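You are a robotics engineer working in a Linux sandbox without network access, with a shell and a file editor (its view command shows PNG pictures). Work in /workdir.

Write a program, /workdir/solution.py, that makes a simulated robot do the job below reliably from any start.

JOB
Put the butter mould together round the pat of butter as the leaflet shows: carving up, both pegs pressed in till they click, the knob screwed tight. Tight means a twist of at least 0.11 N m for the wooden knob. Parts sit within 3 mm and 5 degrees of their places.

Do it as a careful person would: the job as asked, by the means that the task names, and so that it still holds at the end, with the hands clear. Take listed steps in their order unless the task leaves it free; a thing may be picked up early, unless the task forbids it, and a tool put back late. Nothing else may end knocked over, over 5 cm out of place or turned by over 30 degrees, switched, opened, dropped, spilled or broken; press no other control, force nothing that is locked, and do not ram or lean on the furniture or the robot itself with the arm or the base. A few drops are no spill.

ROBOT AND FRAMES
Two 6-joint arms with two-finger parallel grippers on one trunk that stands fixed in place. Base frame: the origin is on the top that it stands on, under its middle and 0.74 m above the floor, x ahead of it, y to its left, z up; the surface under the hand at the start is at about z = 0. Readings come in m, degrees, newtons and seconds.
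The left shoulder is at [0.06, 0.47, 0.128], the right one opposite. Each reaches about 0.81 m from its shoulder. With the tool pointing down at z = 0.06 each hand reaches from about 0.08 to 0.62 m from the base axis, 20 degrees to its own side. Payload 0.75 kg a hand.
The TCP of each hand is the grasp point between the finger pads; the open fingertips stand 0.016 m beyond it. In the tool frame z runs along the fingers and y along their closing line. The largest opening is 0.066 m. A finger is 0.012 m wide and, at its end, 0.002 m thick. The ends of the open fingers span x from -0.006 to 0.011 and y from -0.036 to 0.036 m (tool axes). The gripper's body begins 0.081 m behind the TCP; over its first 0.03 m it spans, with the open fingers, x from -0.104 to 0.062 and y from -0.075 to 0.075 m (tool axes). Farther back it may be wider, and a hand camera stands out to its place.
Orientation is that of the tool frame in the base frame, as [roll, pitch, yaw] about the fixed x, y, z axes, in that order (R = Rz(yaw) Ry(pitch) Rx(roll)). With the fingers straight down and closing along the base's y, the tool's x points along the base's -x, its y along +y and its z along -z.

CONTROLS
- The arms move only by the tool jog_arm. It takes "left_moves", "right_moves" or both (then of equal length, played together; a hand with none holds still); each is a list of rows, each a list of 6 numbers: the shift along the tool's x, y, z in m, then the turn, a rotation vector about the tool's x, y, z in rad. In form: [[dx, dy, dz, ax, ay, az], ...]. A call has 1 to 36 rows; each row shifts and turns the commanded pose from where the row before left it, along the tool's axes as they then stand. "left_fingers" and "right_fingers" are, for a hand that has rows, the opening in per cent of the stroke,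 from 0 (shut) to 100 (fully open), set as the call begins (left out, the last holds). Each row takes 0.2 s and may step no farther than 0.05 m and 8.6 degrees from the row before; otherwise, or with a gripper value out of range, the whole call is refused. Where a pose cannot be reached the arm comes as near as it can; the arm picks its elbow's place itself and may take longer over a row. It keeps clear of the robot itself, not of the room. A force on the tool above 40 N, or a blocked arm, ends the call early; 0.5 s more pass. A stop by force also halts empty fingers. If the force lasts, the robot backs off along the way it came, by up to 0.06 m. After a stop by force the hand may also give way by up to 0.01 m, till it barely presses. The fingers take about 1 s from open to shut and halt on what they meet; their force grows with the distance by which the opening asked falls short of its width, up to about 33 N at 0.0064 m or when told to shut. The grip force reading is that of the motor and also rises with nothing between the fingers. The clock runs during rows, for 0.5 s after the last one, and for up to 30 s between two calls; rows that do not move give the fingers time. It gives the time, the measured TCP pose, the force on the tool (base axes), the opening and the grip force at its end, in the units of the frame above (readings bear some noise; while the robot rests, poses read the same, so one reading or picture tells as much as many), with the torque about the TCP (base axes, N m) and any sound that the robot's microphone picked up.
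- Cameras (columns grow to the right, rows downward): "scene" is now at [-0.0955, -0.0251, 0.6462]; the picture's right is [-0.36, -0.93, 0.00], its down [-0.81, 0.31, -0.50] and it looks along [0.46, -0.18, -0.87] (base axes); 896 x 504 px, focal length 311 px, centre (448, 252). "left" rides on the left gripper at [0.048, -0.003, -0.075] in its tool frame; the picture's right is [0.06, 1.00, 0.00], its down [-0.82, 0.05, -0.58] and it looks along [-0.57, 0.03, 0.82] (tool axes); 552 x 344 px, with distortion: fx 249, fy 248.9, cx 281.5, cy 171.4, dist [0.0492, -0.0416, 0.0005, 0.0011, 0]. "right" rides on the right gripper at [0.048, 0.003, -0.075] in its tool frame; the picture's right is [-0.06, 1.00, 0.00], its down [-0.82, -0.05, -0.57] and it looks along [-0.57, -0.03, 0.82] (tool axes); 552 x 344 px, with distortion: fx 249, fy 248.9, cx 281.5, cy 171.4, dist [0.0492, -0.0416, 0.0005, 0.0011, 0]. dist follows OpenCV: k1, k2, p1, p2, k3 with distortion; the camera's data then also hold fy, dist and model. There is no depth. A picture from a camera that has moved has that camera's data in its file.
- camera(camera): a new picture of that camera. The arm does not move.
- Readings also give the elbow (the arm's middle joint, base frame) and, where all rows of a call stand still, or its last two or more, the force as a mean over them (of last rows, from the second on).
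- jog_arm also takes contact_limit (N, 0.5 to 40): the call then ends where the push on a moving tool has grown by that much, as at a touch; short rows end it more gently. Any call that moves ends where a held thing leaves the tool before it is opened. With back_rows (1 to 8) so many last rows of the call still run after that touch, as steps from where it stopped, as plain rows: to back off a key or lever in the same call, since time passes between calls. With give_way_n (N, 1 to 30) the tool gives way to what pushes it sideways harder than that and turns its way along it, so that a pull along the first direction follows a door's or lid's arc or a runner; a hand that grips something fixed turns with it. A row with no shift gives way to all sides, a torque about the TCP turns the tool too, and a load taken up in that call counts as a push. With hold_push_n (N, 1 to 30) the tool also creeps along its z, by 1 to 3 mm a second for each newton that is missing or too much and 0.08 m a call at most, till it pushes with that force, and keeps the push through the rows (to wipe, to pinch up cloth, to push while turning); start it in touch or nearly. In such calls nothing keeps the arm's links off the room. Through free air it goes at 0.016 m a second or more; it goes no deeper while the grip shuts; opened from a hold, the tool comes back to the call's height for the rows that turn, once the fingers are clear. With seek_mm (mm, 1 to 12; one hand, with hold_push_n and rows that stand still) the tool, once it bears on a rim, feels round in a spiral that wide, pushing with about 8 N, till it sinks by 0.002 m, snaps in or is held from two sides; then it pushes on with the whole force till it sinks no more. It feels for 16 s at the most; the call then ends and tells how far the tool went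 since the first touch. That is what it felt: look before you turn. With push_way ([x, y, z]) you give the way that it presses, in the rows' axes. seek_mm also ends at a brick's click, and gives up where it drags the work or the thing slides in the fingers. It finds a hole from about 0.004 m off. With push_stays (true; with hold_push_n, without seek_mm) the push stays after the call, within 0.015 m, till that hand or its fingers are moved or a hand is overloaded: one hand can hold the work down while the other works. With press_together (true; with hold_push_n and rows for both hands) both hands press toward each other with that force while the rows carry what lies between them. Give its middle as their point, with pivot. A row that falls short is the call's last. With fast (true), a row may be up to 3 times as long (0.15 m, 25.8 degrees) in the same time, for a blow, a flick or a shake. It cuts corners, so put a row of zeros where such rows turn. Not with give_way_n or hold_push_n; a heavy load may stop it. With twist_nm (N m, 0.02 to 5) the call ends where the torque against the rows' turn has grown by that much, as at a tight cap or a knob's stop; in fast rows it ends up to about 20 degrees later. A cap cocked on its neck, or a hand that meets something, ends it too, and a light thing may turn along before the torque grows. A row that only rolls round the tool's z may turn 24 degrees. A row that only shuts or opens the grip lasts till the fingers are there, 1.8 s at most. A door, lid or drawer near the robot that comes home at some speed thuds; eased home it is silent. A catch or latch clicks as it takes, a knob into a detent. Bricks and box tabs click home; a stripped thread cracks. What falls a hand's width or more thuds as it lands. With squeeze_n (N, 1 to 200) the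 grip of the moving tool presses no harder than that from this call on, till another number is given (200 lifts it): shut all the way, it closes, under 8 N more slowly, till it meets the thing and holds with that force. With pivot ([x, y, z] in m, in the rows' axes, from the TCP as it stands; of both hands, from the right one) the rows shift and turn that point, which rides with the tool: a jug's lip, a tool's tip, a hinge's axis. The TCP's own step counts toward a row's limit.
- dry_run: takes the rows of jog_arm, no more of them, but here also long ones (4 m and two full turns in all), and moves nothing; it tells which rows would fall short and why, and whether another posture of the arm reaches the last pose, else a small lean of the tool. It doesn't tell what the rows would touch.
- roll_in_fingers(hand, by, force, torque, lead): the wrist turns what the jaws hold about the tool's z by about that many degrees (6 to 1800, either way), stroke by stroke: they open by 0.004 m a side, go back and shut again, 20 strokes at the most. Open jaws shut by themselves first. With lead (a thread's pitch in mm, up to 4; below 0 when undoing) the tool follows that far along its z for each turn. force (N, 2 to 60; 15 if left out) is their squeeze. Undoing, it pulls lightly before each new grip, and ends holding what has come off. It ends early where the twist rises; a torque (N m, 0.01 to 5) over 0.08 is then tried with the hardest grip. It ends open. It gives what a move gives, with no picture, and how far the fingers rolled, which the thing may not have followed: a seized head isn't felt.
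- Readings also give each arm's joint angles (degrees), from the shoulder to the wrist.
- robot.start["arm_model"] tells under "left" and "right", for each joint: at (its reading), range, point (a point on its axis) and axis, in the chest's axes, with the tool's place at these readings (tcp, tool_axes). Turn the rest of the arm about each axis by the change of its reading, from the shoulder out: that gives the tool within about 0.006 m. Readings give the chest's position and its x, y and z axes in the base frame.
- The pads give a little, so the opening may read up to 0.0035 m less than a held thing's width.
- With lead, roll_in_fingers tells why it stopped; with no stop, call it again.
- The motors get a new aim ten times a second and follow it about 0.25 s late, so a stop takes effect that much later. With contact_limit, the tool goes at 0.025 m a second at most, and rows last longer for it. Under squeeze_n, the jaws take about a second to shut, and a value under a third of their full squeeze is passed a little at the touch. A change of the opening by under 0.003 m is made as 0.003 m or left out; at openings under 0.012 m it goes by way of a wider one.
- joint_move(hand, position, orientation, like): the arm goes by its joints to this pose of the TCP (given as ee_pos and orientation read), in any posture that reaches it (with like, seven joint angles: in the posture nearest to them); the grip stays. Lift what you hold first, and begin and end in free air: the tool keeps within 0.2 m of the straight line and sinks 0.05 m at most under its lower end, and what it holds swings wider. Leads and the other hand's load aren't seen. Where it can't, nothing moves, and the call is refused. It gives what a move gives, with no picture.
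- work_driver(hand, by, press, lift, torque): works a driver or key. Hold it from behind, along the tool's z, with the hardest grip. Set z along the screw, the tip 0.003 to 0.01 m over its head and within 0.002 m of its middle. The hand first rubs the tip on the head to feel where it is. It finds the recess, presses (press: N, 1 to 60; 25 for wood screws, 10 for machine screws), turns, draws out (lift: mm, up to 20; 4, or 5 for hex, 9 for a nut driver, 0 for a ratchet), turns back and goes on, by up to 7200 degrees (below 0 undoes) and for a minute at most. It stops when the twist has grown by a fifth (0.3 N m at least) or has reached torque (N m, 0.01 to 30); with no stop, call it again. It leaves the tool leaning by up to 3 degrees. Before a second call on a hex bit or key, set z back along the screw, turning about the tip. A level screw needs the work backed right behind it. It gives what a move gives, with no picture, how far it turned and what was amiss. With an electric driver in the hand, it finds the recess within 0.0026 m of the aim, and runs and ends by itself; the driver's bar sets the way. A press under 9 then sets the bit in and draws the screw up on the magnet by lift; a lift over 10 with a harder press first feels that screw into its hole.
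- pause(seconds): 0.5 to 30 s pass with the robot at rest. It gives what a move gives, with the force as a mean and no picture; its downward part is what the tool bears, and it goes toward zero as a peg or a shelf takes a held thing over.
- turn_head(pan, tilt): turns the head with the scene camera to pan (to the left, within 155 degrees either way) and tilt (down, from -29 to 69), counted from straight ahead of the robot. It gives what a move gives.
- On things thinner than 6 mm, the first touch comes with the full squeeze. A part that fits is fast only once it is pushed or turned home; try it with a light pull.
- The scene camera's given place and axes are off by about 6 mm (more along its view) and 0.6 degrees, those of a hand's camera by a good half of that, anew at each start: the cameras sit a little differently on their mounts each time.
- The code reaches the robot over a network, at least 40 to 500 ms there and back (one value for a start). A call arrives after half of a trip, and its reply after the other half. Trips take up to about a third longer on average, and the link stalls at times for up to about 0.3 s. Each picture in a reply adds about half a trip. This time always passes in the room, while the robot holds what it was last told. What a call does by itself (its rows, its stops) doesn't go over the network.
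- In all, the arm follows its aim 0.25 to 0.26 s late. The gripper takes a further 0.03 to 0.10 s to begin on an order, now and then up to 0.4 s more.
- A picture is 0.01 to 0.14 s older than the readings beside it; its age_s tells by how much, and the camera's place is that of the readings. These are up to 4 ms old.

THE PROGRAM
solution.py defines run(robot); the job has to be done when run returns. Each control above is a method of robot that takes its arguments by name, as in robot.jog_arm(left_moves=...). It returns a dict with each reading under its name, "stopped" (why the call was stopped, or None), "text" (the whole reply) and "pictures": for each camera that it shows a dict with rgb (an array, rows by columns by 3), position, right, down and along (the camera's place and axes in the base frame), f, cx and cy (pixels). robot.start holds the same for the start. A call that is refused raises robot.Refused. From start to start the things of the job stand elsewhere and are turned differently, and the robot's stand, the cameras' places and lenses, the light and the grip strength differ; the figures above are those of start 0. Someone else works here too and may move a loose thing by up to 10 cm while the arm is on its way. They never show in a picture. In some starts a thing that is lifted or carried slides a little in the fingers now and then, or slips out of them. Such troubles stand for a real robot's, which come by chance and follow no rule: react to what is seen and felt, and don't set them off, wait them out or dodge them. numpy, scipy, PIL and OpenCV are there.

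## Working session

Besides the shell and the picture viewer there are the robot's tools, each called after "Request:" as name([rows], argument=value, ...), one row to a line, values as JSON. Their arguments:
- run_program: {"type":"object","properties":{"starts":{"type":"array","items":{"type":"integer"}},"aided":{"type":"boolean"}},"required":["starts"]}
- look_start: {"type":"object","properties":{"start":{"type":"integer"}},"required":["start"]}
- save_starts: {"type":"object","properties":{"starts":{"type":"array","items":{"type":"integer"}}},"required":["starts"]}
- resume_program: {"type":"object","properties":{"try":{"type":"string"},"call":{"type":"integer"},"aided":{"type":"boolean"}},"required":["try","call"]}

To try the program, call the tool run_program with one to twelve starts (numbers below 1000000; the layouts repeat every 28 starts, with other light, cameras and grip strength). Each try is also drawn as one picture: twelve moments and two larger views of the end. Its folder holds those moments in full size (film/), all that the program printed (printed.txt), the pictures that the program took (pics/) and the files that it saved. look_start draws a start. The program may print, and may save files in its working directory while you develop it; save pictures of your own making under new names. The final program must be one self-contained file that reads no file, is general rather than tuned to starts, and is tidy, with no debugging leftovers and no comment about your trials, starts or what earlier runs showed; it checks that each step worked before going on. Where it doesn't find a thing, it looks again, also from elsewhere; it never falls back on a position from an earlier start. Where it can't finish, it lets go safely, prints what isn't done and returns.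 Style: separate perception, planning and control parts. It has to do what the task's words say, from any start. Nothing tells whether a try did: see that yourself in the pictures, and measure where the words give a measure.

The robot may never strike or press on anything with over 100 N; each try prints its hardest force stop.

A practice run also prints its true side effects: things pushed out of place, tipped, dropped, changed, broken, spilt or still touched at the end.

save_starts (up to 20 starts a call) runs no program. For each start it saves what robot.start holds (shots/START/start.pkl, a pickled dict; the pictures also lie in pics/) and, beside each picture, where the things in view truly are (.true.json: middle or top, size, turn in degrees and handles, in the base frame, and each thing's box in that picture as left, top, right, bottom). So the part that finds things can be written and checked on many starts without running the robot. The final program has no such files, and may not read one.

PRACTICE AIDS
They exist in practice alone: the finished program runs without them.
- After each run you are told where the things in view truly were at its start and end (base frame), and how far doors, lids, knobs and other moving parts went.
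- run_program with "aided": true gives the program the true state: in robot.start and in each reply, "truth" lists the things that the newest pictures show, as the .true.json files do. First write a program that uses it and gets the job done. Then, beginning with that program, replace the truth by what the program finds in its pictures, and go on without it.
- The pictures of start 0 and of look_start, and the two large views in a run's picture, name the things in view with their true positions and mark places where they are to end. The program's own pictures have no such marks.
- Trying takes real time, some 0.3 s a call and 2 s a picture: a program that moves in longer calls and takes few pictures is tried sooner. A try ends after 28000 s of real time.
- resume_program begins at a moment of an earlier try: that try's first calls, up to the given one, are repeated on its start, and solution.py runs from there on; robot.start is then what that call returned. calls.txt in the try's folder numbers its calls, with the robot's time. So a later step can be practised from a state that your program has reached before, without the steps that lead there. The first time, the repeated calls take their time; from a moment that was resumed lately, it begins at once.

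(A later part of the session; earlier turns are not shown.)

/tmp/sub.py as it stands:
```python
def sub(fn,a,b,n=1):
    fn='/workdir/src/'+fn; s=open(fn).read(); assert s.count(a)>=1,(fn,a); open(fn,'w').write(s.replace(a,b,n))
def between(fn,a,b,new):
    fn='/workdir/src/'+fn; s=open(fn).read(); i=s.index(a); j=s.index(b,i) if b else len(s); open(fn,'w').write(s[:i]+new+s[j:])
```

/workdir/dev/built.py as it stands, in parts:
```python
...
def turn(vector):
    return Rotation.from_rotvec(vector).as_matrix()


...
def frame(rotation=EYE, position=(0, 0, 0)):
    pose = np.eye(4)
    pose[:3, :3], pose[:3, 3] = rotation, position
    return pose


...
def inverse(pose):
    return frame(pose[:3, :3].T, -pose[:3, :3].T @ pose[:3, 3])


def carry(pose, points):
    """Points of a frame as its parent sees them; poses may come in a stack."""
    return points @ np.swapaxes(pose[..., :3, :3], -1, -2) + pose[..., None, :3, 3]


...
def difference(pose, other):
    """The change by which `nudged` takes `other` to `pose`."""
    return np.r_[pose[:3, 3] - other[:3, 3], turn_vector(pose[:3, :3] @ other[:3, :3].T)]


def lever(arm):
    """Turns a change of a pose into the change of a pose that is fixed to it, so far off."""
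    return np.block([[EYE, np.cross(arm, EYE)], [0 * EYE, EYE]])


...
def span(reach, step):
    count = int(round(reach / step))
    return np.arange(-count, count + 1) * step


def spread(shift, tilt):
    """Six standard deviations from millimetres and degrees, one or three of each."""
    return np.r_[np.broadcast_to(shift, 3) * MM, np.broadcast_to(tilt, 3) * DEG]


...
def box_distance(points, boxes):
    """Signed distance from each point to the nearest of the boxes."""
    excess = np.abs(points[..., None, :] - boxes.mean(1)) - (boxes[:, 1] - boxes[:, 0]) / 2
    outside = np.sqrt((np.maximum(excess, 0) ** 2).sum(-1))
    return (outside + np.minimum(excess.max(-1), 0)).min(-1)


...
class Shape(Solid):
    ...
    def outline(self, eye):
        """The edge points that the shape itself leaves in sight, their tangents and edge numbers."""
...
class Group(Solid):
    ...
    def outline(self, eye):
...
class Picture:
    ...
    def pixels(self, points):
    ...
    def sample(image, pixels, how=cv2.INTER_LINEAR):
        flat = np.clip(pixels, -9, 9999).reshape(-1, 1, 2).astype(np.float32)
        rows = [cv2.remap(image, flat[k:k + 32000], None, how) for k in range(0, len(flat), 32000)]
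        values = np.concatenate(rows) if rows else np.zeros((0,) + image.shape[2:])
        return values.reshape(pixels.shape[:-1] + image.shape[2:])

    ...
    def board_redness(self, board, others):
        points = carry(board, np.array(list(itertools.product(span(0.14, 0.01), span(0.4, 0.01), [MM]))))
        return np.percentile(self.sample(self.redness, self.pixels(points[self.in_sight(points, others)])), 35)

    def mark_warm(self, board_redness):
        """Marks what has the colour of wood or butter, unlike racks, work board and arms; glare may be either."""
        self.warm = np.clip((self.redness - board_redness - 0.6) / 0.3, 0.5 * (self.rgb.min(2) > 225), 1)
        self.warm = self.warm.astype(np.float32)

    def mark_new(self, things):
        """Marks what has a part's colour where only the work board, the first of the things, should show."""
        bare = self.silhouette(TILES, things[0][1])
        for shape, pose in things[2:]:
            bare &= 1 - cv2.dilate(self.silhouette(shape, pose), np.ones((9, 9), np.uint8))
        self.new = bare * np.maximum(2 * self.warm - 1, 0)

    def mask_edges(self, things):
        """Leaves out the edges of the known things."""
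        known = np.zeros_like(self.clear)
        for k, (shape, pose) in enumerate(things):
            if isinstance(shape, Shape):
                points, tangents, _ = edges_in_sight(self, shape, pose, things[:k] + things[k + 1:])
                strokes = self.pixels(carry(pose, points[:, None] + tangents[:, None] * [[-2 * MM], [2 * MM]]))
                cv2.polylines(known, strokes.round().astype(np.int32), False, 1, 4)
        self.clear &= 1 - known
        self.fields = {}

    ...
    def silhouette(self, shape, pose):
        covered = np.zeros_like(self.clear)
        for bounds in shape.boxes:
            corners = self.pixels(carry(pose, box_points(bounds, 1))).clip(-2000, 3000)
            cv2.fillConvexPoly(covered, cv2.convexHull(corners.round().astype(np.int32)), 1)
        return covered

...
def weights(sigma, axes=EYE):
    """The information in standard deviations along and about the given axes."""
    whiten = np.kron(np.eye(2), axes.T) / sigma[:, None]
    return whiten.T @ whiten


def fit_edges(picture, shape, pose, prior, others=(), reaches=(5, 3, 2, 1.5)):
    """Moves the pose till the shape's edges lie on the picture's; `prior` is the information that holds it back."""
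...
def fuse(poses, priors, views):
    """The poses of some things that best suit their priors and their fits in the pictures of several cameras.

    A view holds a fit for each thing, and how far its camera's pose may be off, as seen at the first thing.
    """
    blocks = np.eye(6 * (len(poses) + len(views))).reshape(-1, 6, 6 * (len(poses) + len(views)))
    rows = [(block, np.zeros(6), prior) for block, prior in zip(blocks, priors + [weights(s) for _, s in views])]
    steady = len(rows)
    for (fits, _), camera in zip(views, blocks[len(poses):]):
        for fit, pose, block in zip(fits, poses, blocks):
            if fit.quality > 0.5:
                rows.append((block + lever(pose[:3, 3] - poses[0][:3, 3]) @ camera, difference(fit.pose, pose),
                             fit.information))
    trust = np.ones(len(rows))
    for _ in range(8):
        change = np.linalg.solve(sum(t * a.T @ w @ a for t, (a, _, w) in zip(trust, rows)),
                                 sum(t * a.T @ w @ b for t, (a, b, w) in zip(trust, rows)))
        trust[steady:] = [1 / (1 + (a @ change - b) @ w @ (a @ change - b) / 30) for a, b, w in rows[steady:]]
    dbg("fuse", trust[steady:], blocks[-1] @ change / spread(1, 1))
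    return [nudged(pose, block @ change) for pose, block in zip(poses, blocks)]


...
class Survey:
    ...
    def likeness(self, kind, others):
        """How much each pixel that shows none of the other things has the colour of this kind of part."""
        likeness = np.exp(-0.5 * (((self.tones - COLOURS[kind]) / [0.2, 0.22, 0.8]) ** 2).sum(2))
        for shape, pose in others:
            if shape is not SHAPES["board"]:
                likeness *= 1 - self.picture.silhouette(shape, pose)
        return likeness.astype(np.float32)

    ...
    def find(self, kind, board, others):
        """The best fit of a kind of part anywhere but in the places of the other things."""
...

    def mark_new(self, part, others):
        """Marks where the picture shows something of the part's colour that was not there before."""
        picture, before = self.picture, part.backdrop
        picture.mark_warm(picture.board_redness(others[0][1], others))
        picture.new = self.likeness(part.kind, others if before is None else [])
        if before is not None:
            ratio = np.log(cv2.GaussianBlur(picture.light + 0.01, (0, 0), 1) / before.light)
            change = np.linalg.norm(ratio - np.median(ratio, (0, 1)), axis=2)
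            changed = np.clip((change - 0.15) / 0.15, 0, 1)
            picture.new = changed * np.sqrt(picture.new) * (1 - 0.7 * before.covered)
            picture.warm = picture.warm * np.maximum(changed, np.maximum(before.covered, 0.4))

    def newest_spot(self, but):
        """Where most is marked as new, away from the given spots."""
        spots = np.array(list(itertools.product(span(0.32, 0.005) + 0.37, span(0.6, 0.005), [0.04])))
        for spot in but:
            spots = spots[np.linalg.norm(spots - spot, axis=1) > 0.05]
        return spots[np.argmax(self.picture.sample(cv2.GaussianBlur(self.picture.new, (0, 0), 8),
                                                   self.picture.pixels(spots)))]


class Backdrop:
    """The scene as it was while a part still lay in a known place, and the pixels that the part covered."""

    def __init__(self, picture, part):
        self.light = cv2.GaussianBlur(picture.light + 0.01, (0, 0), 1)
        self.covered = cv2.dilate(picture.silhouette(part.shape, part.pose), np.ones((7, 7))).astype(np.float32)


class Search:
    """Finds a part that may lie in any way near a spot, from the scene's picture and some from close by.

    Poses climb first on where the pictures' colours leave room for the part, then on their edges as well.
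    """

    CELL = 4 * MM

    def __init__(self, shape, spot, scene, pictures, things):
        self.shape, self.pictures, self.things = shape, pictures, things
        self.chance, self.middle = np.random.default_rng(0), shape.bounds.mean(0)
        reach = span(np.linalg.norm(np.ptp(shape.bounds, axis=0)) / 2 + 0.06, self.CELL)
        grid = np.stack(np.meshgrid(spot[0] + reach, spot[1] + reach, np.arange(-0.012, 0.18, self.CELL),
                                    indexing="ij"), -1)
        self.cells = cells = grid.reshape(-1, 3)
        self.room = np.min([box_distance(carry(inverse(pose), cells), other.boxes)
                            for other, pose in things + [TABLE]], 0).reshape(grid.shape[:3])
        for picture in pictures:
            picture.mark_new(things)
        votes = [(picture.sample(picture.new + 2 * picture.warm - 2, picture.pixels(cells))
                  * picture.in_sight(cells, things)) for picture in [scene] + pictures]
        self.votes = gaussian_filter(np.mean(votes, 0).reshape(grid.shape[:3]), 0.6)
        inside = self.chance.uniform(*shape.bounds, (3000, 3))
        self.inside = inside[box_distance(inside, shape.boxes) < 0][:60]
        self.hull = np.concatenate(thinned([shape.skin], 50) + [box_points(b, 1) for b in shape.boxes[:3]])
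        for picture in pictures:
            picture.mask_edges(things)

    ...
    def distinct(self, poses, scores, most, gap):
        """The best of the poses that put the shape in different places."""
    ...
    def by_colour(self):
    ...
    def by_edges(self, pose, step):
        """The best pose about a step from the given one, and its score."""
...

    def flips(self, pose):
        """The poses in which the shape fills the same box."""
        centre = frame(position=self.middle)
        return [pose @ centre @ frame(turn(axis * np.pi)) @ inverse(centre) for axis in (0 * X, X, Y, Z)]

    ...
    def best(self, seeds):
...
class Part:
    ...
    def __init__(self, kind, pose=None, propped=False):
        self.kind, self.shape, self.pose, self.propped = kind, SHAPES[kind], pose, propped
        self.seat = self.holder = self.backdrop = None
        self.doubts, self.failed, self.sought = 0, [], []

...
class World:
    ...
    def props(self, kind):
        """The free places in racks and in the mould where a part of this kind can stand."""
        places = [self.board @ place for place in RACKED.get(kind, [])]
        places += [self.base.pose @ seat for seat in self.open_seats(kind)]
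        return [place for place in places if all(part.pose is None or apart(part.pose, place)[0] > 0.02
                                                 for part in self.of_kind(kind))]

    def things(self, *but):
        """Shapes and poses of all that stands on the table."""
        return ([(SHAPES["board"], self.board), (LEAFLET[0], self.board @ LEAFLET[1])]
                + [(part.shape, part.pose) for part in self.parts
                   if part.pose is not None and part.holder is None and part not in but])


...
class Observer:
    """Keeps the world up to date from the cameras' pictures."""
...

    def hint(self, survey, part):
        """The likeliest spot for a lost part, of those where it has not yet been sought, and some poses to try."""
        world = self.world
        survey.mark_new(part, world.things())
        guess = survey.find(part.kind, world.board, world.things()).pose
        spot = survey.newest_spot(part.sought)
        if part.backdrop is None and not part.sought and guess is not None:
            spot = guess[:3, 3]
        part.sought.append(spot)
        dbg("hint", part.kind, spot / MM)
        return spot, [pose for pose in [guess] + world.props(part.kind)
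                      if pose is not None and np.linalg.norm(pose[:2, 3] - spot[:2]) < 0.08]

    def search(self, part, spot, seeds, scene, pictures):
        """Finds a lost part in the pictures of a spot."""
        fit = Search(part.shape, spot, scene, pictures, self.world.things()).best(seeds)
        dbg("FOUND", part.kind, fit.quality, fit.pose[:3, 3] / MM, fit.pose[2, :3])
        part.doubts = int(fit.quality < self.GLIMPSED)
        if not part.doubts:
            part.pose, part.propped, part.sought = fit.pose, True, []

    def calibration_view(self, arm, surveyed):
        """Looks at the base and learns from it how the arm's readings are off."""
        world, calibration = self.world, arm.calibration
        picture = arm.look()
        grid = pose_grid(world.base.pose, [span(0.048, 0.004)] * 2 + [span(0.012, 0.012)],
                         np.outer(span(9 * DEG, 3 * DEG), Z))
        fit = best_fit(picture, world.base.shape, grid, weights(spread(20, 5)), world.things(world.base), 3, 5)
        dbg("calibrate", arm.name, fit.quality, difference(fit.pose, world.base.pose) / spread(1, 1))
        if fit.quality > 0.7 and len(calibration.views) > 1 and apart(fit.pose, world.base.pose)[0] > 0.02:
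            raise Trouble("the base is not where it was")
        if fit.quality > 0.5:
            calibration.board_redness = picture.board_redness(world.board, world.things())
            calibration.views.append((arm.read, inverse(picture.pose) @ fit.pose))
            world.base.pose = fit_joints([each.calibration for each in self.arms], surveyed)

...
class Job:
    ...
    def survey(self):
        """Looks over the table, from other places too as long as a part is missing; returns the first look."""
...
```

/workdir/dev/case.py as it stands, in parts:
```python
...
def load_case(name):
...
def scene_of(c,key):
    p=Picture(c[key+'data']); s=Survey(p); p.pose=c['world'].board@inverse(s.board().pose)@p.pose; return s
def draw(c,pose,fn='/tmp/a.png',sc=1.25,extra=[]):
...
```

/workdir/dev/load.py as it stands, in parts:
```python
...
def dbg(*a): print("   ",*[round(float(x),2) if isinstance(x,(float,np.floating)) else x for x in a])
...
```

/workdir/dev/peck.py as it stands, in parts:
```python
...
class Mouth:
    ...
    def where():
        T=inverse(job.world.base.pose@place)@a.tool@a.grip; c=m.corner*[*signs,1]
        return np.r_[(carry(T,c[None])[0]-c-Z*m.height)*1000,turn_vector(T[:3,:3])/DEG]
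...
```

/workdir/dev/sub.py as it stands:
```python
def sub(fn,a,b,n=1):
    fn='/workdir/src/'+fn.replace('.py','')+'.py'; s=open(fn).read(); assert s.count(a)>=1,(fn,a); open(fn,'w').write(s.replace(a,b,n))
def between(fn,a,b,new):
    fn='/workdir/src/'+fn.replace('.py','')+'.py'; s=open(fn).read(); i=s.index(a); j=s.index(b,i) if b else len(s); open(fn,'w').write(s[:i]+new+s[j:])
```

View /tmp/b.png

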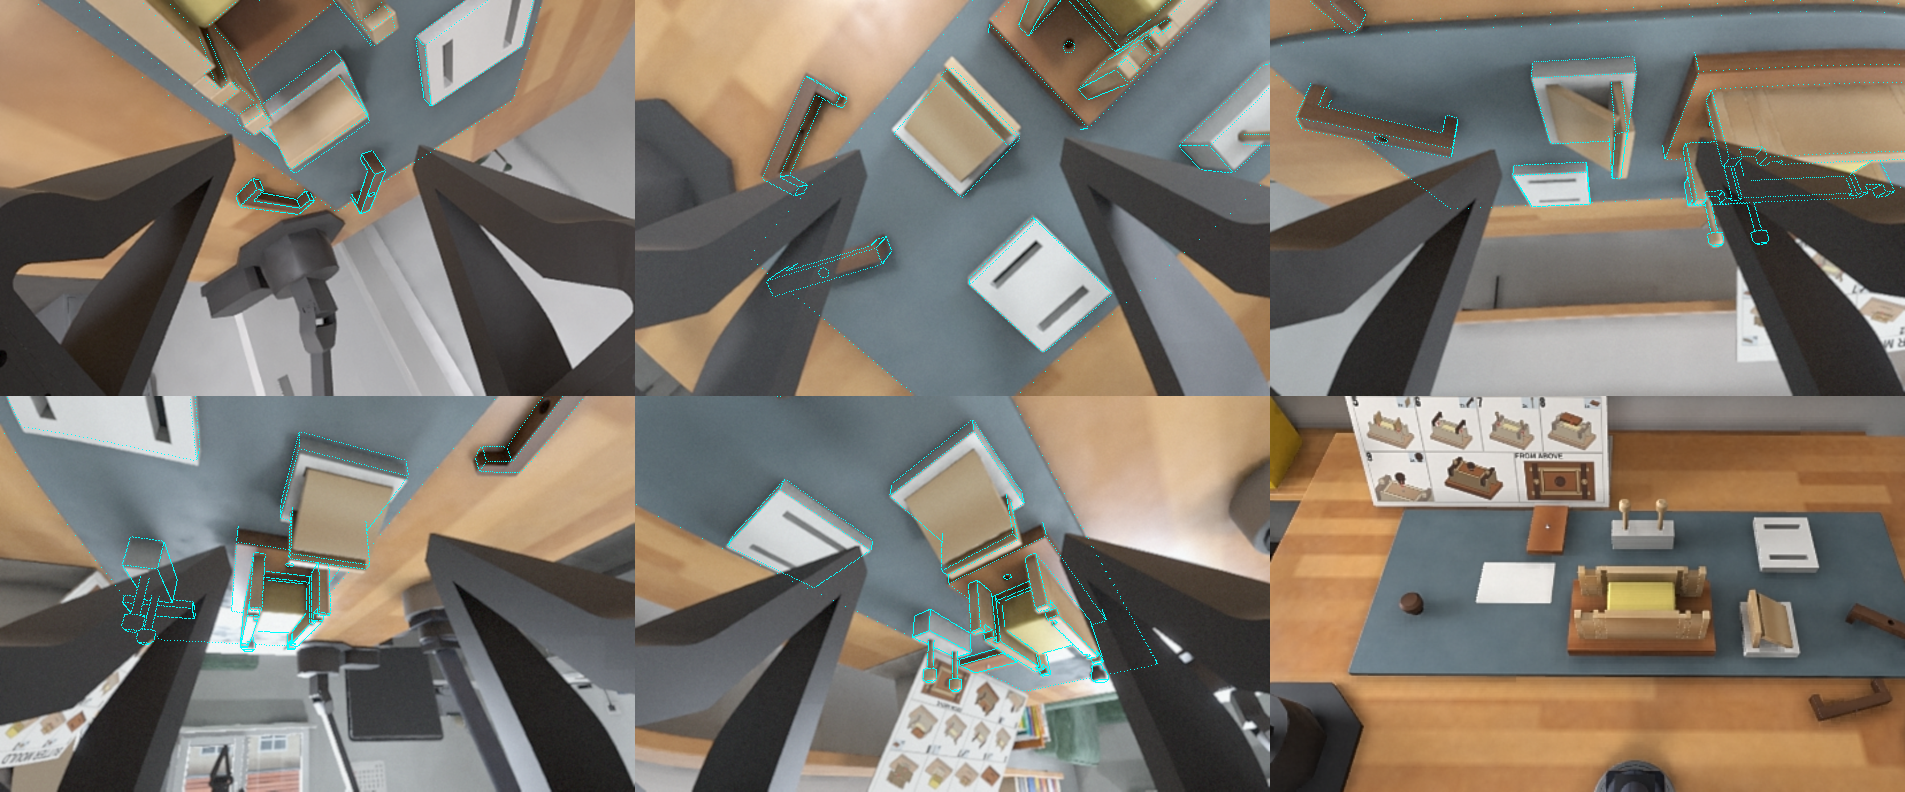

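View /tmp/c.png

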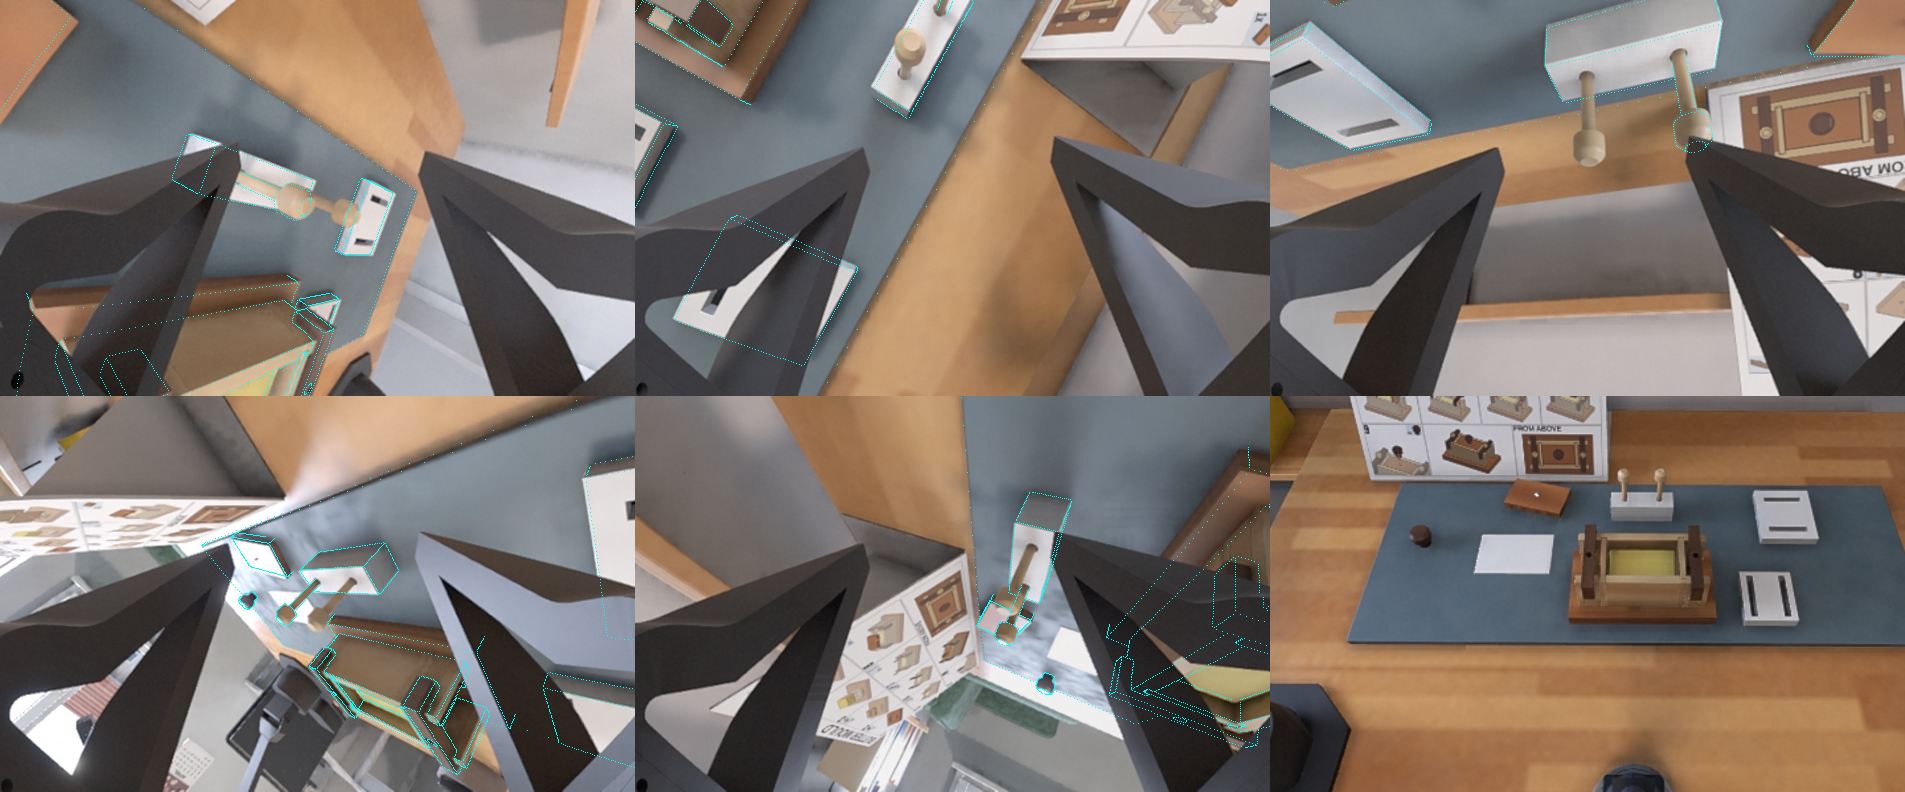

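View /tmp/a.png

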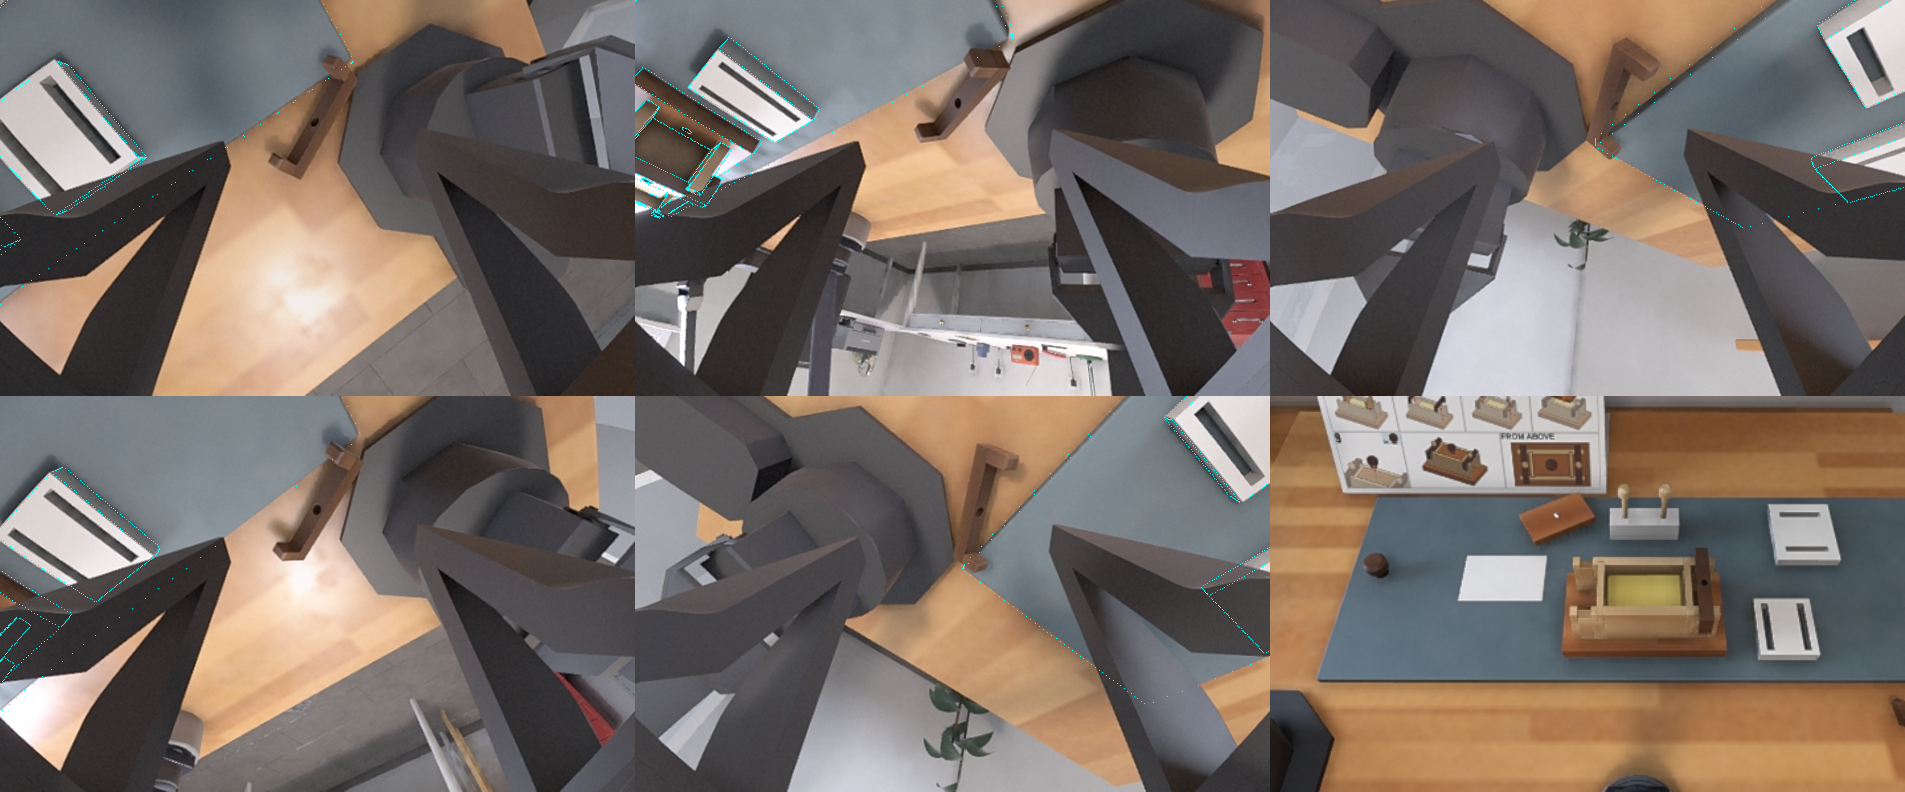

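```bash
cd /workdir; cp -r src /tmp/src_052; cat > /tmp/e.py <<'EOF'
exec(open('/workdir/dev/sub.py').read())
between('c_perception','    def mark_new(self, part, others):','class Search:','''    def mark_new(self, part, others):
        """Marks the part's colour where it is new, and the part's old place where that looks as it did."""
        picture, before = self.picture, part.backdrop
        picture.mark_warm(picture.board_redness(others[0][1], others))
        picture.new = self.likeness(part.kind, others if before is None else [])
        if before is not None:
            ratio = np.log(cv2.GaussianBlur(picture.light + 0.01, (0, 0), 1) / before.light)
            change = np.linalg.norm(ratio - np.median(ratio, (0, 1)), axis=2)
            changed = np.clip((change - 0.15) / 0.15, 0, 1)
            picture.new = np.sqrt(picture.new) * (changed + before.covered * (1 - 1.7 * changed))
            picture.warm = picture.warm * np.maximum(changed, np.maximum(before.covered, 0.4))

    def newest_spot(self, part):
        """Where most is marked as new, the nearer to where the part was lost the better, and not yet searched."""
        spots = np.array(list(itertools.product(span(0.32, 0.005) + 0.37, span(0.6, 0.005), [0.04])))
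        density = self.picture.sample(cv2.GaussianBlur(self.picture.new, (0, 0), 8), self.picture.pixels(spots))
        if part.last is not None:
            density = (density + 0.003) / (1 + (np.linalg.norm((spots - part.last[:3, 3])[:, :2], axis=1) / 0.15) ** 3)
        for spot in part.sought:
            density *= np.where(np.linalg.norm(spots - spot, axis=1) < 0.05, 0.1, 1)
        return spots[np.argmax(density)]


class Backdrop:
    """The scene as it was while a part still lay in a known place, that place, and the pixels that it covered."""

    def __init__(self, picture, part):
        self.light, self.pose = cv2.GaussianBlur(picture.light + 0.01, (0, 0), 1), part.pose
        self.covered = cv2.dilate(picture.silhouette(part.shape, part.pose), np.ones((3, 3)))


''')
sub('d_world','self.seat = self.holder = self.backdrop = None','self.seat = self.holder = self.backdrop = self.last = None')
EOF
python /tmp/e.py; cat > dev/r1.py <<'EOF'
exec(open('/workdir/dev/case.py').read().split("if __name__")[0])
for f in sorted(_g.glob('/workdir/cases/*')):
    n=f.split('/')[-1][:-4]; c=load_case(n); part=c['part']; w=c['world']
    old=scene_of(c,'old'); part.pose=c['before']; part.backdrop=Backdrop(old.picture,part); part.pose=None; part.last=c['last']
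    s=scene_of(c,'scene'); s.mark_new(part,w.things()); spot=s.newest_spot(part)
    print(n,c['line'].split(None,3)[3],'->',spot*1000,'last',c['last'][:3,3]*1000,'before',c['before'][:3,3]*1000)
EOF
python dev/r1.py
```

```text
052_100_0115_butter [355. 160.  40.] -> [385. 125.  40.] last [363.22  54.23 141.89] before [385.28 134.52  51.93]
052_100_0260_side [  50. -600.   40.] -> [ 430. -245.   40.] last [ 402.06 -208.38  143.05] before [ 413.61 -279.75   88.  ]
052_100_0285_side [ 415. -200.   40.] -> [ 430. -245.   40.] last [ 402.06 -208.38  143.05] before [ 413.61 -279.75   88.  ]
052_100_0524_end [ 325. -205.   40.] -> [ 290. -210.   40.] last [ 298.75 -136.28  188.34] before [ 286.52 -204.19   74.  ]
052_100_0662_yoke [ 190. -190.   40.] -> [ 190. -185.   40.] last [ 217.75 -125.1   173.94] before [ 189.75 -136.46   40.38]
052_101_0072_block [ 90. 185.  40.] -> [110. 185.  40.] last [122.09 178.63 110.45] before [111.59 188.49  11.93]
052_101_0155_butter [370. 190.  40.] -> [380. 235.  40.] last [377.59 217.52 136.31] before [383.99 233.69  52.14]
052_101_0252_side [420. -80.  40.] -> [420. -85.  40.] last [393.49 -94.56 155.71] before [ 414.37 -204.12   88.  ]
052_101_0338_side [ 415. -220.   40.] -> [ 430. -175.   40.] last [ 445.49 -143.1    77.81] before [ 466.68 -134.38   30.31]
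052_101_0487_end [280. -90.  40.] -> [280. -95.  40.] last [ 280.4  -130.61  217.94] before [ 288.44 -126.65   74.  ]
052_101_0655_yoke [ 250. -290.   40.] -> [ 250. -290.   40.] last [ 261.13 -247.2    86.15] before [ 236.41 -351.65   40.38]
052_101_0880_plate [445. 255.  40.] -> [465. 220.  40.] last [475.22 222.79 171.44] before [484.23 230.64  24.03]
052_102_0075_block [125. 225.  40.] -> [140. 200.  40.] last [189.79 125.43 135.98] before [150.98 216.71  20.42]
052_102_0171_butter [285. 185.  40.] -> [280. 210.  40.] last [286.19 153.95 147.54] before [280.1  212.04  52.2 ]
052_102_0251_side [ 390. -125.   40.] -> [ 390. -130.   40.] last [ 336.41 -110.13  170.41] before [ 378.89 -239.3    88.  ]
052_102_0420_end [ 250. -180.   40.] -> [ 250. -180.   40.] last [ 246.84 -216.05  180.83] before [ 250.57 -214.92   74.  ]
052_103_0072_block [110.  70.  40.] -> [120.  70.  40.] last [120.97  71.3   11.88] before [120.97  71.3   11.88]
052_103_0196_side [ 380. -395.   40.] -> [ 385. -280.   40.] last [ 367.52 -256.95  124.39] before [ 371.71 -296.68   88.  ]
052_103_0339_end [ 510. -550.   40.] -> [ 250. -280.   40.] last [ 244.03 -269.08  150.91] before [ 243.96 -269.47   74.  ]
052_103_0469_end [115. 515.  40.] -> [ 255. -280.   40.] last [ 244.03 -269.08  150.91] before [ 243.96 -269.47   74.  ]
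052_104_0076_block [245. 240.  40.] -> [235. 260.  40.] last [267.33 227.58 123.03] before [248.47 267.61  23.94]
052_104_0164_butter [350. 165.  40.] -> [370. 120.  40.] last [349.03  52.65 140.11] before [370.51 124.66  52.  ]
052_104_0305_side [  55. -600.   40.] -> [ 475. -290.   40.] last [ 461.24 -315.07   88.  ] before [ 461.24 -315.07   88.  ]
052_104_0331_side [ 475. -230.   40.] -> [ 480. -290.   40.] last [ 461.24 -315.07   88.  ] before [ 461.24 -315.07   88.  ]
052_104_0476_end [ 275. -250.   40.] -> [ 285. -240.   40.] last [ 271.01 -236.75  185.78] before [ 271.82 -234.7    74.  ]
052_105_0078_block [90. 25. 40.] -> [80.  5. 40.] last [134.4   -3.92  50.16] before [101.29   3.72  11.87]
052_105_0160_butter [285. 130.  40.] -> [305. 160.  40.] last [292.38  57.33 146.92] before [305.21 174.61  51.72]
052_105_0238_side [ 420. -230.   40.] -> [ 395. -195.   40.] last [ 352.17 -145.51  155.86] before [ 372.65 -248.05   88.  ]
052_105_0367_end [ 220. -230.   40.] -> [ 255. -225.   40.] last [ 261.17 -115.92  184.71] before [ 244.89 -220.9    74.  ]
052_105_0450_end [ 230. -195.   40.] -> [ 230. -200.   40.] last [ 248.62 -186.52  181.52] before [ 245.09 -219.6    73.63]
052_105_0604_yoke [ 140. -375.   40.] -> [ 140. -370.   40.] last [ 184.13 -275.71   87.44] before [ 174.25 -387.44   34.13]
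052_107_0071_block [490. 525.  40.] -> [245. 170.  40.] last [254.81 173.57 103.98] before [252.55 177.96  23.88]
052_107_0172_butter [355. 135.  40.] -> [380. 150.  40.] last [377.29 149.86 116.13] before [379.95 146.27  51.97]
052_107_0253_side [ 495. -550.   40.] -> [ 495. -275.   40.] last [ 490.46 -288.52   88.  ] before [ 490.46 -288.52   88.  ]
052_107_0278_side [ 520. -365.   40.] -> [ 495. -275.   40.] last [ 490.46 -288.52   88.  ] before [ 490.46 -288.52   88.  ]
052_107_0590_yoke [ 220. -335.   40.] -> [ 265. -320.   40.] last [ 282.64 -251.71  127.7 ] before [ 225.61 -365.14   40.42]
052_108_0074_block [220. 265.  40.] -> [220. 270.  40.] last [257.15 216.67  76.29] before [208.7  342.16  21.83]
052_108_0317_side [ 455. -185.   40.] -> [ 490. -120.   40.] last [ 475.29 -147.86   88.  ] before [ 475.29 -147.86   88.  ]
052_108_0349_side [ 80. 600.  40.] -> [ 490. -120.   40.] last [ 475.29 -147.86   88.  ] before [ 475.29 -147.86   88.  ]
052_109_0119_butter [505. 520.  40.] -> [330. 180.  40.] last [321.84 110.43 145.74] before [332.93 191.76  52.15]
052_109_0200_side [ 385. -130.   40.] -> [ 385. -135.   40.] last [ 336.01 -116.97  167.73] before [ 373.43 -244.85   88.  ]
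052_109_0346_end [ 520. -565.   40.] -> [ 250. -225.   40.] last [ 244.37 -218.03  183.15] before [ 245.49 -218.53   74.  ]
052_109_0424_end [ 100. -595.   40.] -> [ 255. -225.   40.] last [ 244.37 -218.03  183.15] before [ 245.49 -218.53   74.  ]
052_109_0457_end [ 55. 570.  40.] -> [ 255. -225.   40.] last [ 244.37 -218.03  183.15] before [ 245.49 -218.53   74.  ]
052_110_0076_block [210. 245.  40.] -> [210. 245.  40.] last [246.14 178.06 100.36] before [193.01 334.8   23.98]
052_110_0160_butter [255. 150.  40.] -> [295. 140.  40.] last [292.54 138.68 145.68] before [295.46 137.35  51.99]
052_110_0241_side [ 310. -110.   40.] -> [ 315. -115.   40.] last [ 321.9  -103.07  226.07] before [ 363.36 -194.79   88.  ]
052_111_0118_butter [390. 140.  40.] -> [385. 175.  40.] last [369.9  106.37 142.03] before [381.45 190.22  52.22]
052_111_0347_end [ 305. -165.   40.] -> [ 295. -175.   40.] last [ 297.1  -152.36  199.21] before [ 293.89 -171.94   74.  ]
052_111_0555_peg [525. -45.  40.] -> [505. -40.  40.] last [409.67 -48.34 231.37] before [464.42 -39.62 108.5 ]
052_111_0638_peg [510. 520.  40.] -> [510. -40.  40.] last [409.67 -48.34 231.37] before [464.42 -39.62 108.5 ]
052_111_0668_peg [ 85. 600.  40.] -> [510. -40.  40.] last [409.67 -48.34 231.37] before [464.42 -39.62 108.5 ]
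```

```bash
cd /workdir; cat > /tmp/e.py <<'EOF'
exec(open('/workdir/dev/sub.py').read())
sub('c_perception','''    def __init__(self, shape, spot, scene, pictures, things):
        self.shape, self.pictures, self.things = shape, pictures, things
''','''    def __init__(self, kind, spot, scene, pictures, things, slots):
        shape = SHAPES[kind]
        self.kind, self.shape, self.pictures, self.things = kind, shape, pictures, things
''')
sub('c_perception','''        self.room = np.min([box_distance(carry(inverse(pose), cells), other.boxes)
                            for other, pose in things + [TABLE]], 0).reshape(grid.shape[:3])
        for picture in pictures:
            picture.mark_new(things)
''','''        room = np.min([box_distance(carry(inverse(pose), cells), other.boxes) for other, pose in things + [TABLE]], 0)
        for slot in slots:
            room = np.maximum(room, MM - box_distance(carry(inverse(slot), cells), shape.boxes))
        self.room = room.reshape(grid.shape[:3])
        for picture in pictures:
            picture.align(things)
            picture.mark_new(things)
''')
sub('c_perception','''    def mask_edges(self, things):''','''    def align(self, things):
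        """Sets the camera's pose right by the work board, the first of the things."""
        (shape, pose), eye = things[0], self.pose[:3, 3]
        at_eye = lever(eye - pose[:3, 3])
        fit = fit_edges(self, shape, pose, at_eye.T @ weights(spread(3, 0.6)) @ at_eye, things[1:], (6, 4, 3, 2, 1.5))
        dbg("align", fit.quality, fit.count, difference(pose @ inverse(fit.pose) @ self.pose, self.pose) / spread(1, 1))
        if fit.quality > 0.3:
            self.pose = pose @ inverse(fit.pose) @ self.pose

    def mask_edges(self, things):''')
EOF
python /tmp/e.py; cat > dev/r2.py <<'EOF'
exec(open('/workdir/dev/case.py').read().split("if __name__")[0])
import json
def run_case(n,verbose=False):
    global dbg
    c=load_case(n); part=c['part']; w=c['world']
    old=scene_of(c,'old'); part.pose=c['before']; part.backdrop=Backdrop(old.picture,part); part.pose=None; part.last=c['last']
    s=scene_of(c,'scene'); ob=Observer(w,[]); d=dbg
    if not verbose: dbg=lambda *a:None
    spot,seeds=ob.hint(s,part)
    was=np.array(c['line'].split('[')[1].split(']')[0].split(),float)/1000
    if np.linalg.norm(was-spot)>0.14: dbg=d; return None
    t=time.time(); fit=Search(part.kind,spot,s.picture,c['pics'],w.things(),w.props(part.kind)).best(seeds); dbg=d
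    print(n,f'{fit.quality:.2f}',fit.pose[:3,3]*1000,fit.pose[2,:3],'moved',difference(fit.pose,c['before'])/S,f'{time.time()-t:.0f}s',flush=True)
    pickle.dump(fit.pose,open(f'/tmp/pose_{n}.pkl','wb'))
    return c,fit
if __name__=='__main__':
    names=[f.split('/')[-1][:-4] for a in sys.argv[1:] for f in sorted(_g.glob(f'/workdir/cases/*{a}*'))]
    for n in names:
        r=run_case(n,len(names)==1)
    if len(names)==1 and r: draw(r[0],r[1].pose,sc=1.15)
EOF
python dev/r2.py 100_0285
```

```text
Traceback (most recent call last):
  File "/workdir/dev/r2.py", line 19, in <module>
    r=run_case(n,len(names)==1)
  File "/workdir/dev/r2.py", line 9, in run_case
    spot,seeds=ob.hint(s,part)
               ~~~~~~~^^^^^^^^
  File "/workdir/src/e_observer.py", line 61, in hint
    spot = survey.newest_spot(part.sought)
  File "/workdir/src/c_perception.py", line 443, in newest_spot
    if part.last is not None:
       ^^^^^^^^^
AttributeError: 'list' object has no attribute 'last'
```

```bash
cd /workdir; cat > /tmp/e.py <<'EOF'
exec(open('/workdir/dev/sub.py').read())
between('e_observer','    def hint(self','    def calibration_view','''    def hint(self, survey, part):
        """The likeliest spot for a lost part, of those where it has not yet been sought, and some poses to try."""
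        world = self.world
        survey.mark_new(part, world.things())
        guess, spot = survey.find(part.kind, world.board, world.things()).pose, survey.newest_spot(part)
        if part.backdrop is None and not part.sought and guess is not None:
            spot = guess[:3, 3]
        part.sought.append(spot)
        dbg("hint", part.kind, spot / MM)
        seeds = [guess, part.last, part.backdrop and part.backdrop.pose] + world.props(part.kind)
        return spot, [pose for pose in seeds if pose is not None and np.linalg.norm(pose[:2, 3] - spot[:2]) < 0.09]

    def search(self, part, spot, seeds, scene, pictures):
        """Finds a lost part in the pictures of a spot."""
        fit = Search(part.kind, spot, scene, pictures, self.world.things(), self.world.props(part.kind)).best(seeds)
        dbg("FOUND", part.kind, fit.quality, fit.pose[:3, 3] / MM, fit.pose[2, :3])
        if fit.quality > self.GLIMPSED:
            part.pose, part.propped, part.doubts, part.sought = fit.pose, True, 0, []

''')
EOF
python /tmp/e.py; python dev/r2.py 100_0285
```

```text
    hint side [ 430. -245.   40.]
    align 0.31 511 [-0.05  0.77 -0.42  0.11  0.15 -0.17]
    align 0.38 423 [ 2.47 -1.06 -0.03 -0.01  0.14 -0.31]
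    align 0.31 367 [ 0.01  0.45  1.65  0.05 -0.   -0.18]
    align 0.36 481 [ 0.53 -1.75 -0.43  0.22  0.24 -0.13]
    align 0.41 400 [ 0.41 -0.18 -0.32 -0.06  0.53 -0.23]
    search [0.41 0.41 0.41 0.41 0.4  0.39 0.39 0.38]
    search [0.41 0.41 0.41 0.4  0.39 0.39 0.38 0.38]
    search [0.43 0.42 0.41 0.4  0.4  0.39 0.39 0.39]
    fuse [0.96 0.85 0.98 0.88] [ 0.08  0.81 -1.13  0.3  -0.12 -0.28]
    fuse [0.95 0.99 0.99 0.96] [ 0.32  0.58 -0.86  0.25  0.06 -0.08]
    polished 0.73/171 0.64/194 0.60/421 0.48/226 0.54/181 [ 0.27  0.89  0.31  0.6  -0.58 -0.22]
052_100_0285_side 0.59 [ 414.31 -279.85   25.68] [ 0.  0. -1.] moved [   0.7    -0.1   -62.32 -179.99    1.35   -0.04] 22s
```

View /tmp/a.png

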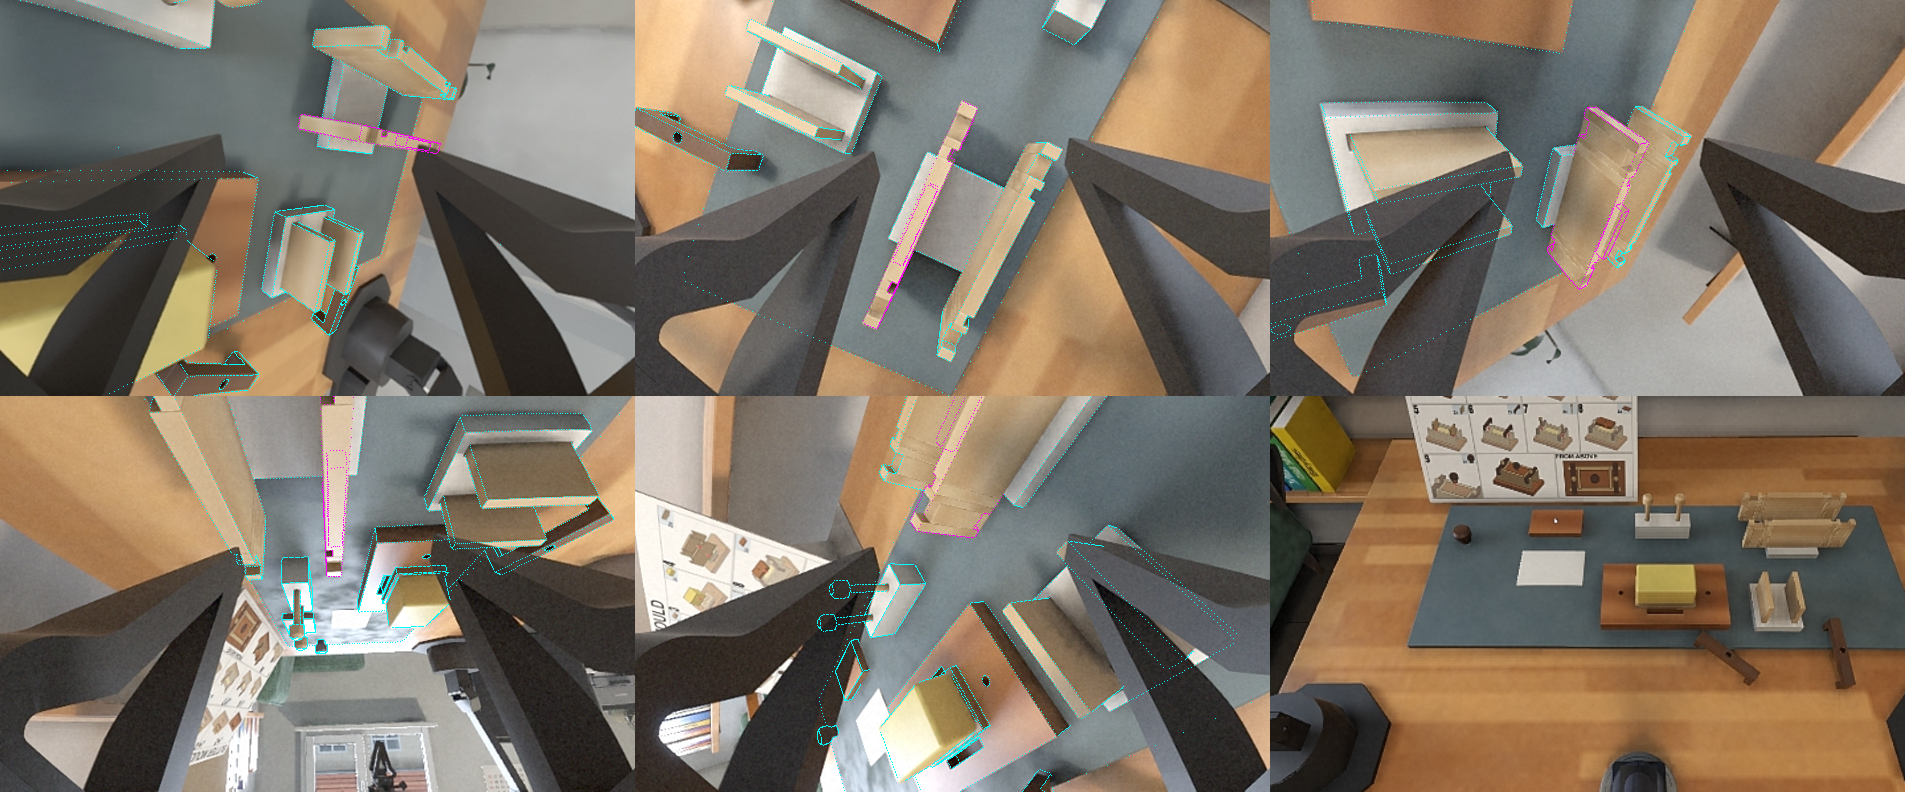

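```bash
cd /workdir; cat > /tmp/e.py <<'EOF'
exec(open('/workdir/dev/sub.py').read())
between('c_perception','    def flips(self, pose):',None,'''    def climbed(self, poses, steps):
        for step in steps:
            poses, scores = map(np.array, zip(*[self.by_edges(pose, step * MM) for pose in poses]))
        dbg("search", np.sort(scores)[::-1][:8])
        return poses, scores

    def flips(self, pose):
        """The poses in which the shape fills about the same room; only the most upright where they look alike."""
        centres = [frame(position=self.middle), frame(position=self.middle + Z * 5 * MM * (self.kind == "side"))]
        poses = [pose @ centre @ frame(turn(axis * np.pi)) @ inverse(centre)
                 for centre in centres[1:] for axis in (0 * X, X, Y, Z)]
        return [max(poses, key=lambda flip: flip[2, 2])] if self.kind in ("butter", "end", "plate") else poses

    def polished(self, pose):
        """The pose fitted to the edges of all pictures at once."""
        for reaches in ((4, 3), (2, 1.5)):
            prior = weights(spread(3, 3))
            fits = [fit_edges(picture, self.shape, pose, prior, self.things, reaches) for picture in self.pictures]
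            pose = fuse([pose], [prior], [([fit], spread(1.5, 0.3)) for fit in fits])[0]
        counts = [fit.count for fit in fits]
        dbg("polished", *[f"{fit.quality:.2f}/{fit.count}" for fit in fits], pose[:3, 3] / MM, pose[2, :3])
        return Fit(pose, np.dot([fit.quality for fit in fits], counts) / (sum(counts) + 20), sum(counts))

    def best(self, seeds):
        poses = np.array([*self.by_colour(), *seeds])
        for steps, most in (((6, 4, 3), 30), ((4, 3, 2, 2), 3)):
            poses = self.distinct(*self.climbed(poses, steps), most, 4 * MM)
        poses, scores = self.climbed([flip for pose in poses for flip in self.flips(pose)], (2, 1.5, 1, 1))
        fits = [self.polished(pose) for pose in poses]
        dbg("merits", np.array([fit.quality for fit in fits]), scores)
        return fits[np.argmax(scores + [fit.quality + 0.02 * fit.pose[2, 2] for fit in fits])]
''')
sub('c_perception','''        for picture in pictures:
            picture.mask_edges(things)
''','''        self.usual = len(pictures) * len(shape.outline(np.ones(3))[0])
        for picture in pictures:
            picture.mask_edges(things)
''')
sub('c_perception','''        fit = fit_edges(self, shape, pose, at_eye.T @ weights(spread(3, 0.6)) @ at_eye, things[1:], (6, 4, 3, 2, 1.5))
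''','''        warm, self.warm = self.warm, None
        fit = fit_edges(self, shape, pose, at_eye.T @ weights(spread(3, 0.6)) @ at_eye, things[1:], (6, 4, 3, 2, 1.5))
        self.warm = warm
''')
sub('c_perception','if fit.quality > 0.3:\n            self.pose','if fit.quality > 0.5:\n            self.pose')
EOF
python /tmp/e.py; python dev/r2.py 100_0285 | grep -v fuse; (python dev/r2.py 052_100 052_101 052_102 052_103 052_104 > /tmp/o1.txt &  python dev/r2.py 052_105 052_107 052_108 052_109 052_11 > /tmp/o2.txt; wait; cat /tmp/o1.txt /tmp/o2.txt)
```

```text
    hint side [ 430. -245.   40.]
    align 0.8 511 [-0.05  0.77 -0.42  0.11  0.15 -0.17]
    align 0.89 423 [ 2.47 -1.06 -0.03 -0.01  0.14 -0.31]
    align 0.63 367 [ 0.01  0.45  1.65  0.05 -0.   -0.18]
    align 0.79 481 [ 0.53 -1.75 -0.43  0.22  0.24 -0.13]
    align 0.79 400 [ 0.41 -0.18 -0.32 -0.06  0.53 -0.23]
    search [0.41 0.41 0.41 0.41 0.4  0.39 0.39 0.38]
    search [0.41 0.41 0.41 0.4  0.39 0.39 0.38 0.38]
    search [0.44 0.42 0.42 0.41 0.41 0.41 0.4  0.4 ]
    polished 0.80/192 0.95/406 0.88/392 0.85/179 0.88/181 [ 414.19 -279.88   87.82] [ 0. -0.  1.]
    polished 0.71/158 0.71/343 0.56/579 0.39/201 0.49/293 [ 413.97 -280.21   25.95] [ 0.  0. -1.]
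    polished 0.73/171 0.62/184 0.59/413 0.50/237 0.54/182 [ 414.33 -279.82   25.67] [ 0.  0. -1.]
    polished 0.80/173 0.88/289 0.78/563 0.80/136 0.72/300 [ 414.29 -280.01   87.66] [-0.  0.  1.]
    polished 0.72/157 0.48/235 0.56/579 0.39/201 0.48/294 [ 414.32 -280.34   25.95] [ 0. -0. -1.]
    polished 0.79/191 0.95/406 0.88/392 0.86/163 0.88/181 [ 414.21 -279.89   87.83] [ 0. -0.  1.]
    polished 0.80/173 0.88/289 0.78/557 0.80/136 0.72/300 [ 414.29 -280.     87.66] [0. 0. 1.]
    polished 0.73/171 0.58/180 0.61/423 0.52/236 0.54/182 [ 414.24 -279.77   25.7 ] [ 0.  0. -1.]
    polished 0.73/171 0.62/182 0.60/424 0.50/237 0.54/182 [ 414.3  -279.84   25.7 ] [ 0.  0. -1.]
    polished 0.80/174 0.88/289 0.78/563 0.81/143 0.72/300 [ 414.3  -280.01   87.66] [-0.  0.  1.]
    polished 0.79/192 0.95/424 0.88/393 0.86/166 0.88/181 [ 414.19 -279.89   87.84] [ 0. -0.  1.]
    polished 0.72/158 0.70/343 0.56/579 0.39/200 0.49/293 [ 413.97 -280.22   25.91] [ 0.  0. -1.]
    merits [0.87 0.57 0.58 0.78 0.52 0.87 0.78 0.58 0.58 0.78 0.87 0.57] [0.4  0.4  0.41 0.37 0.42 0.44 0.38 0.41 0.42 0.36 0.41 0.39]
052_100_0285_side 0.87 [ 414.21 -279.89   87.83] [ 0. -0.  1.] moved [ 0.6  -0.14 -0.17 -0.1   0.21  0.57] 23s
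Still running in the background as job /tmp/bash_jobs.1000/8e8085f3bb96 (pid 16271).
```

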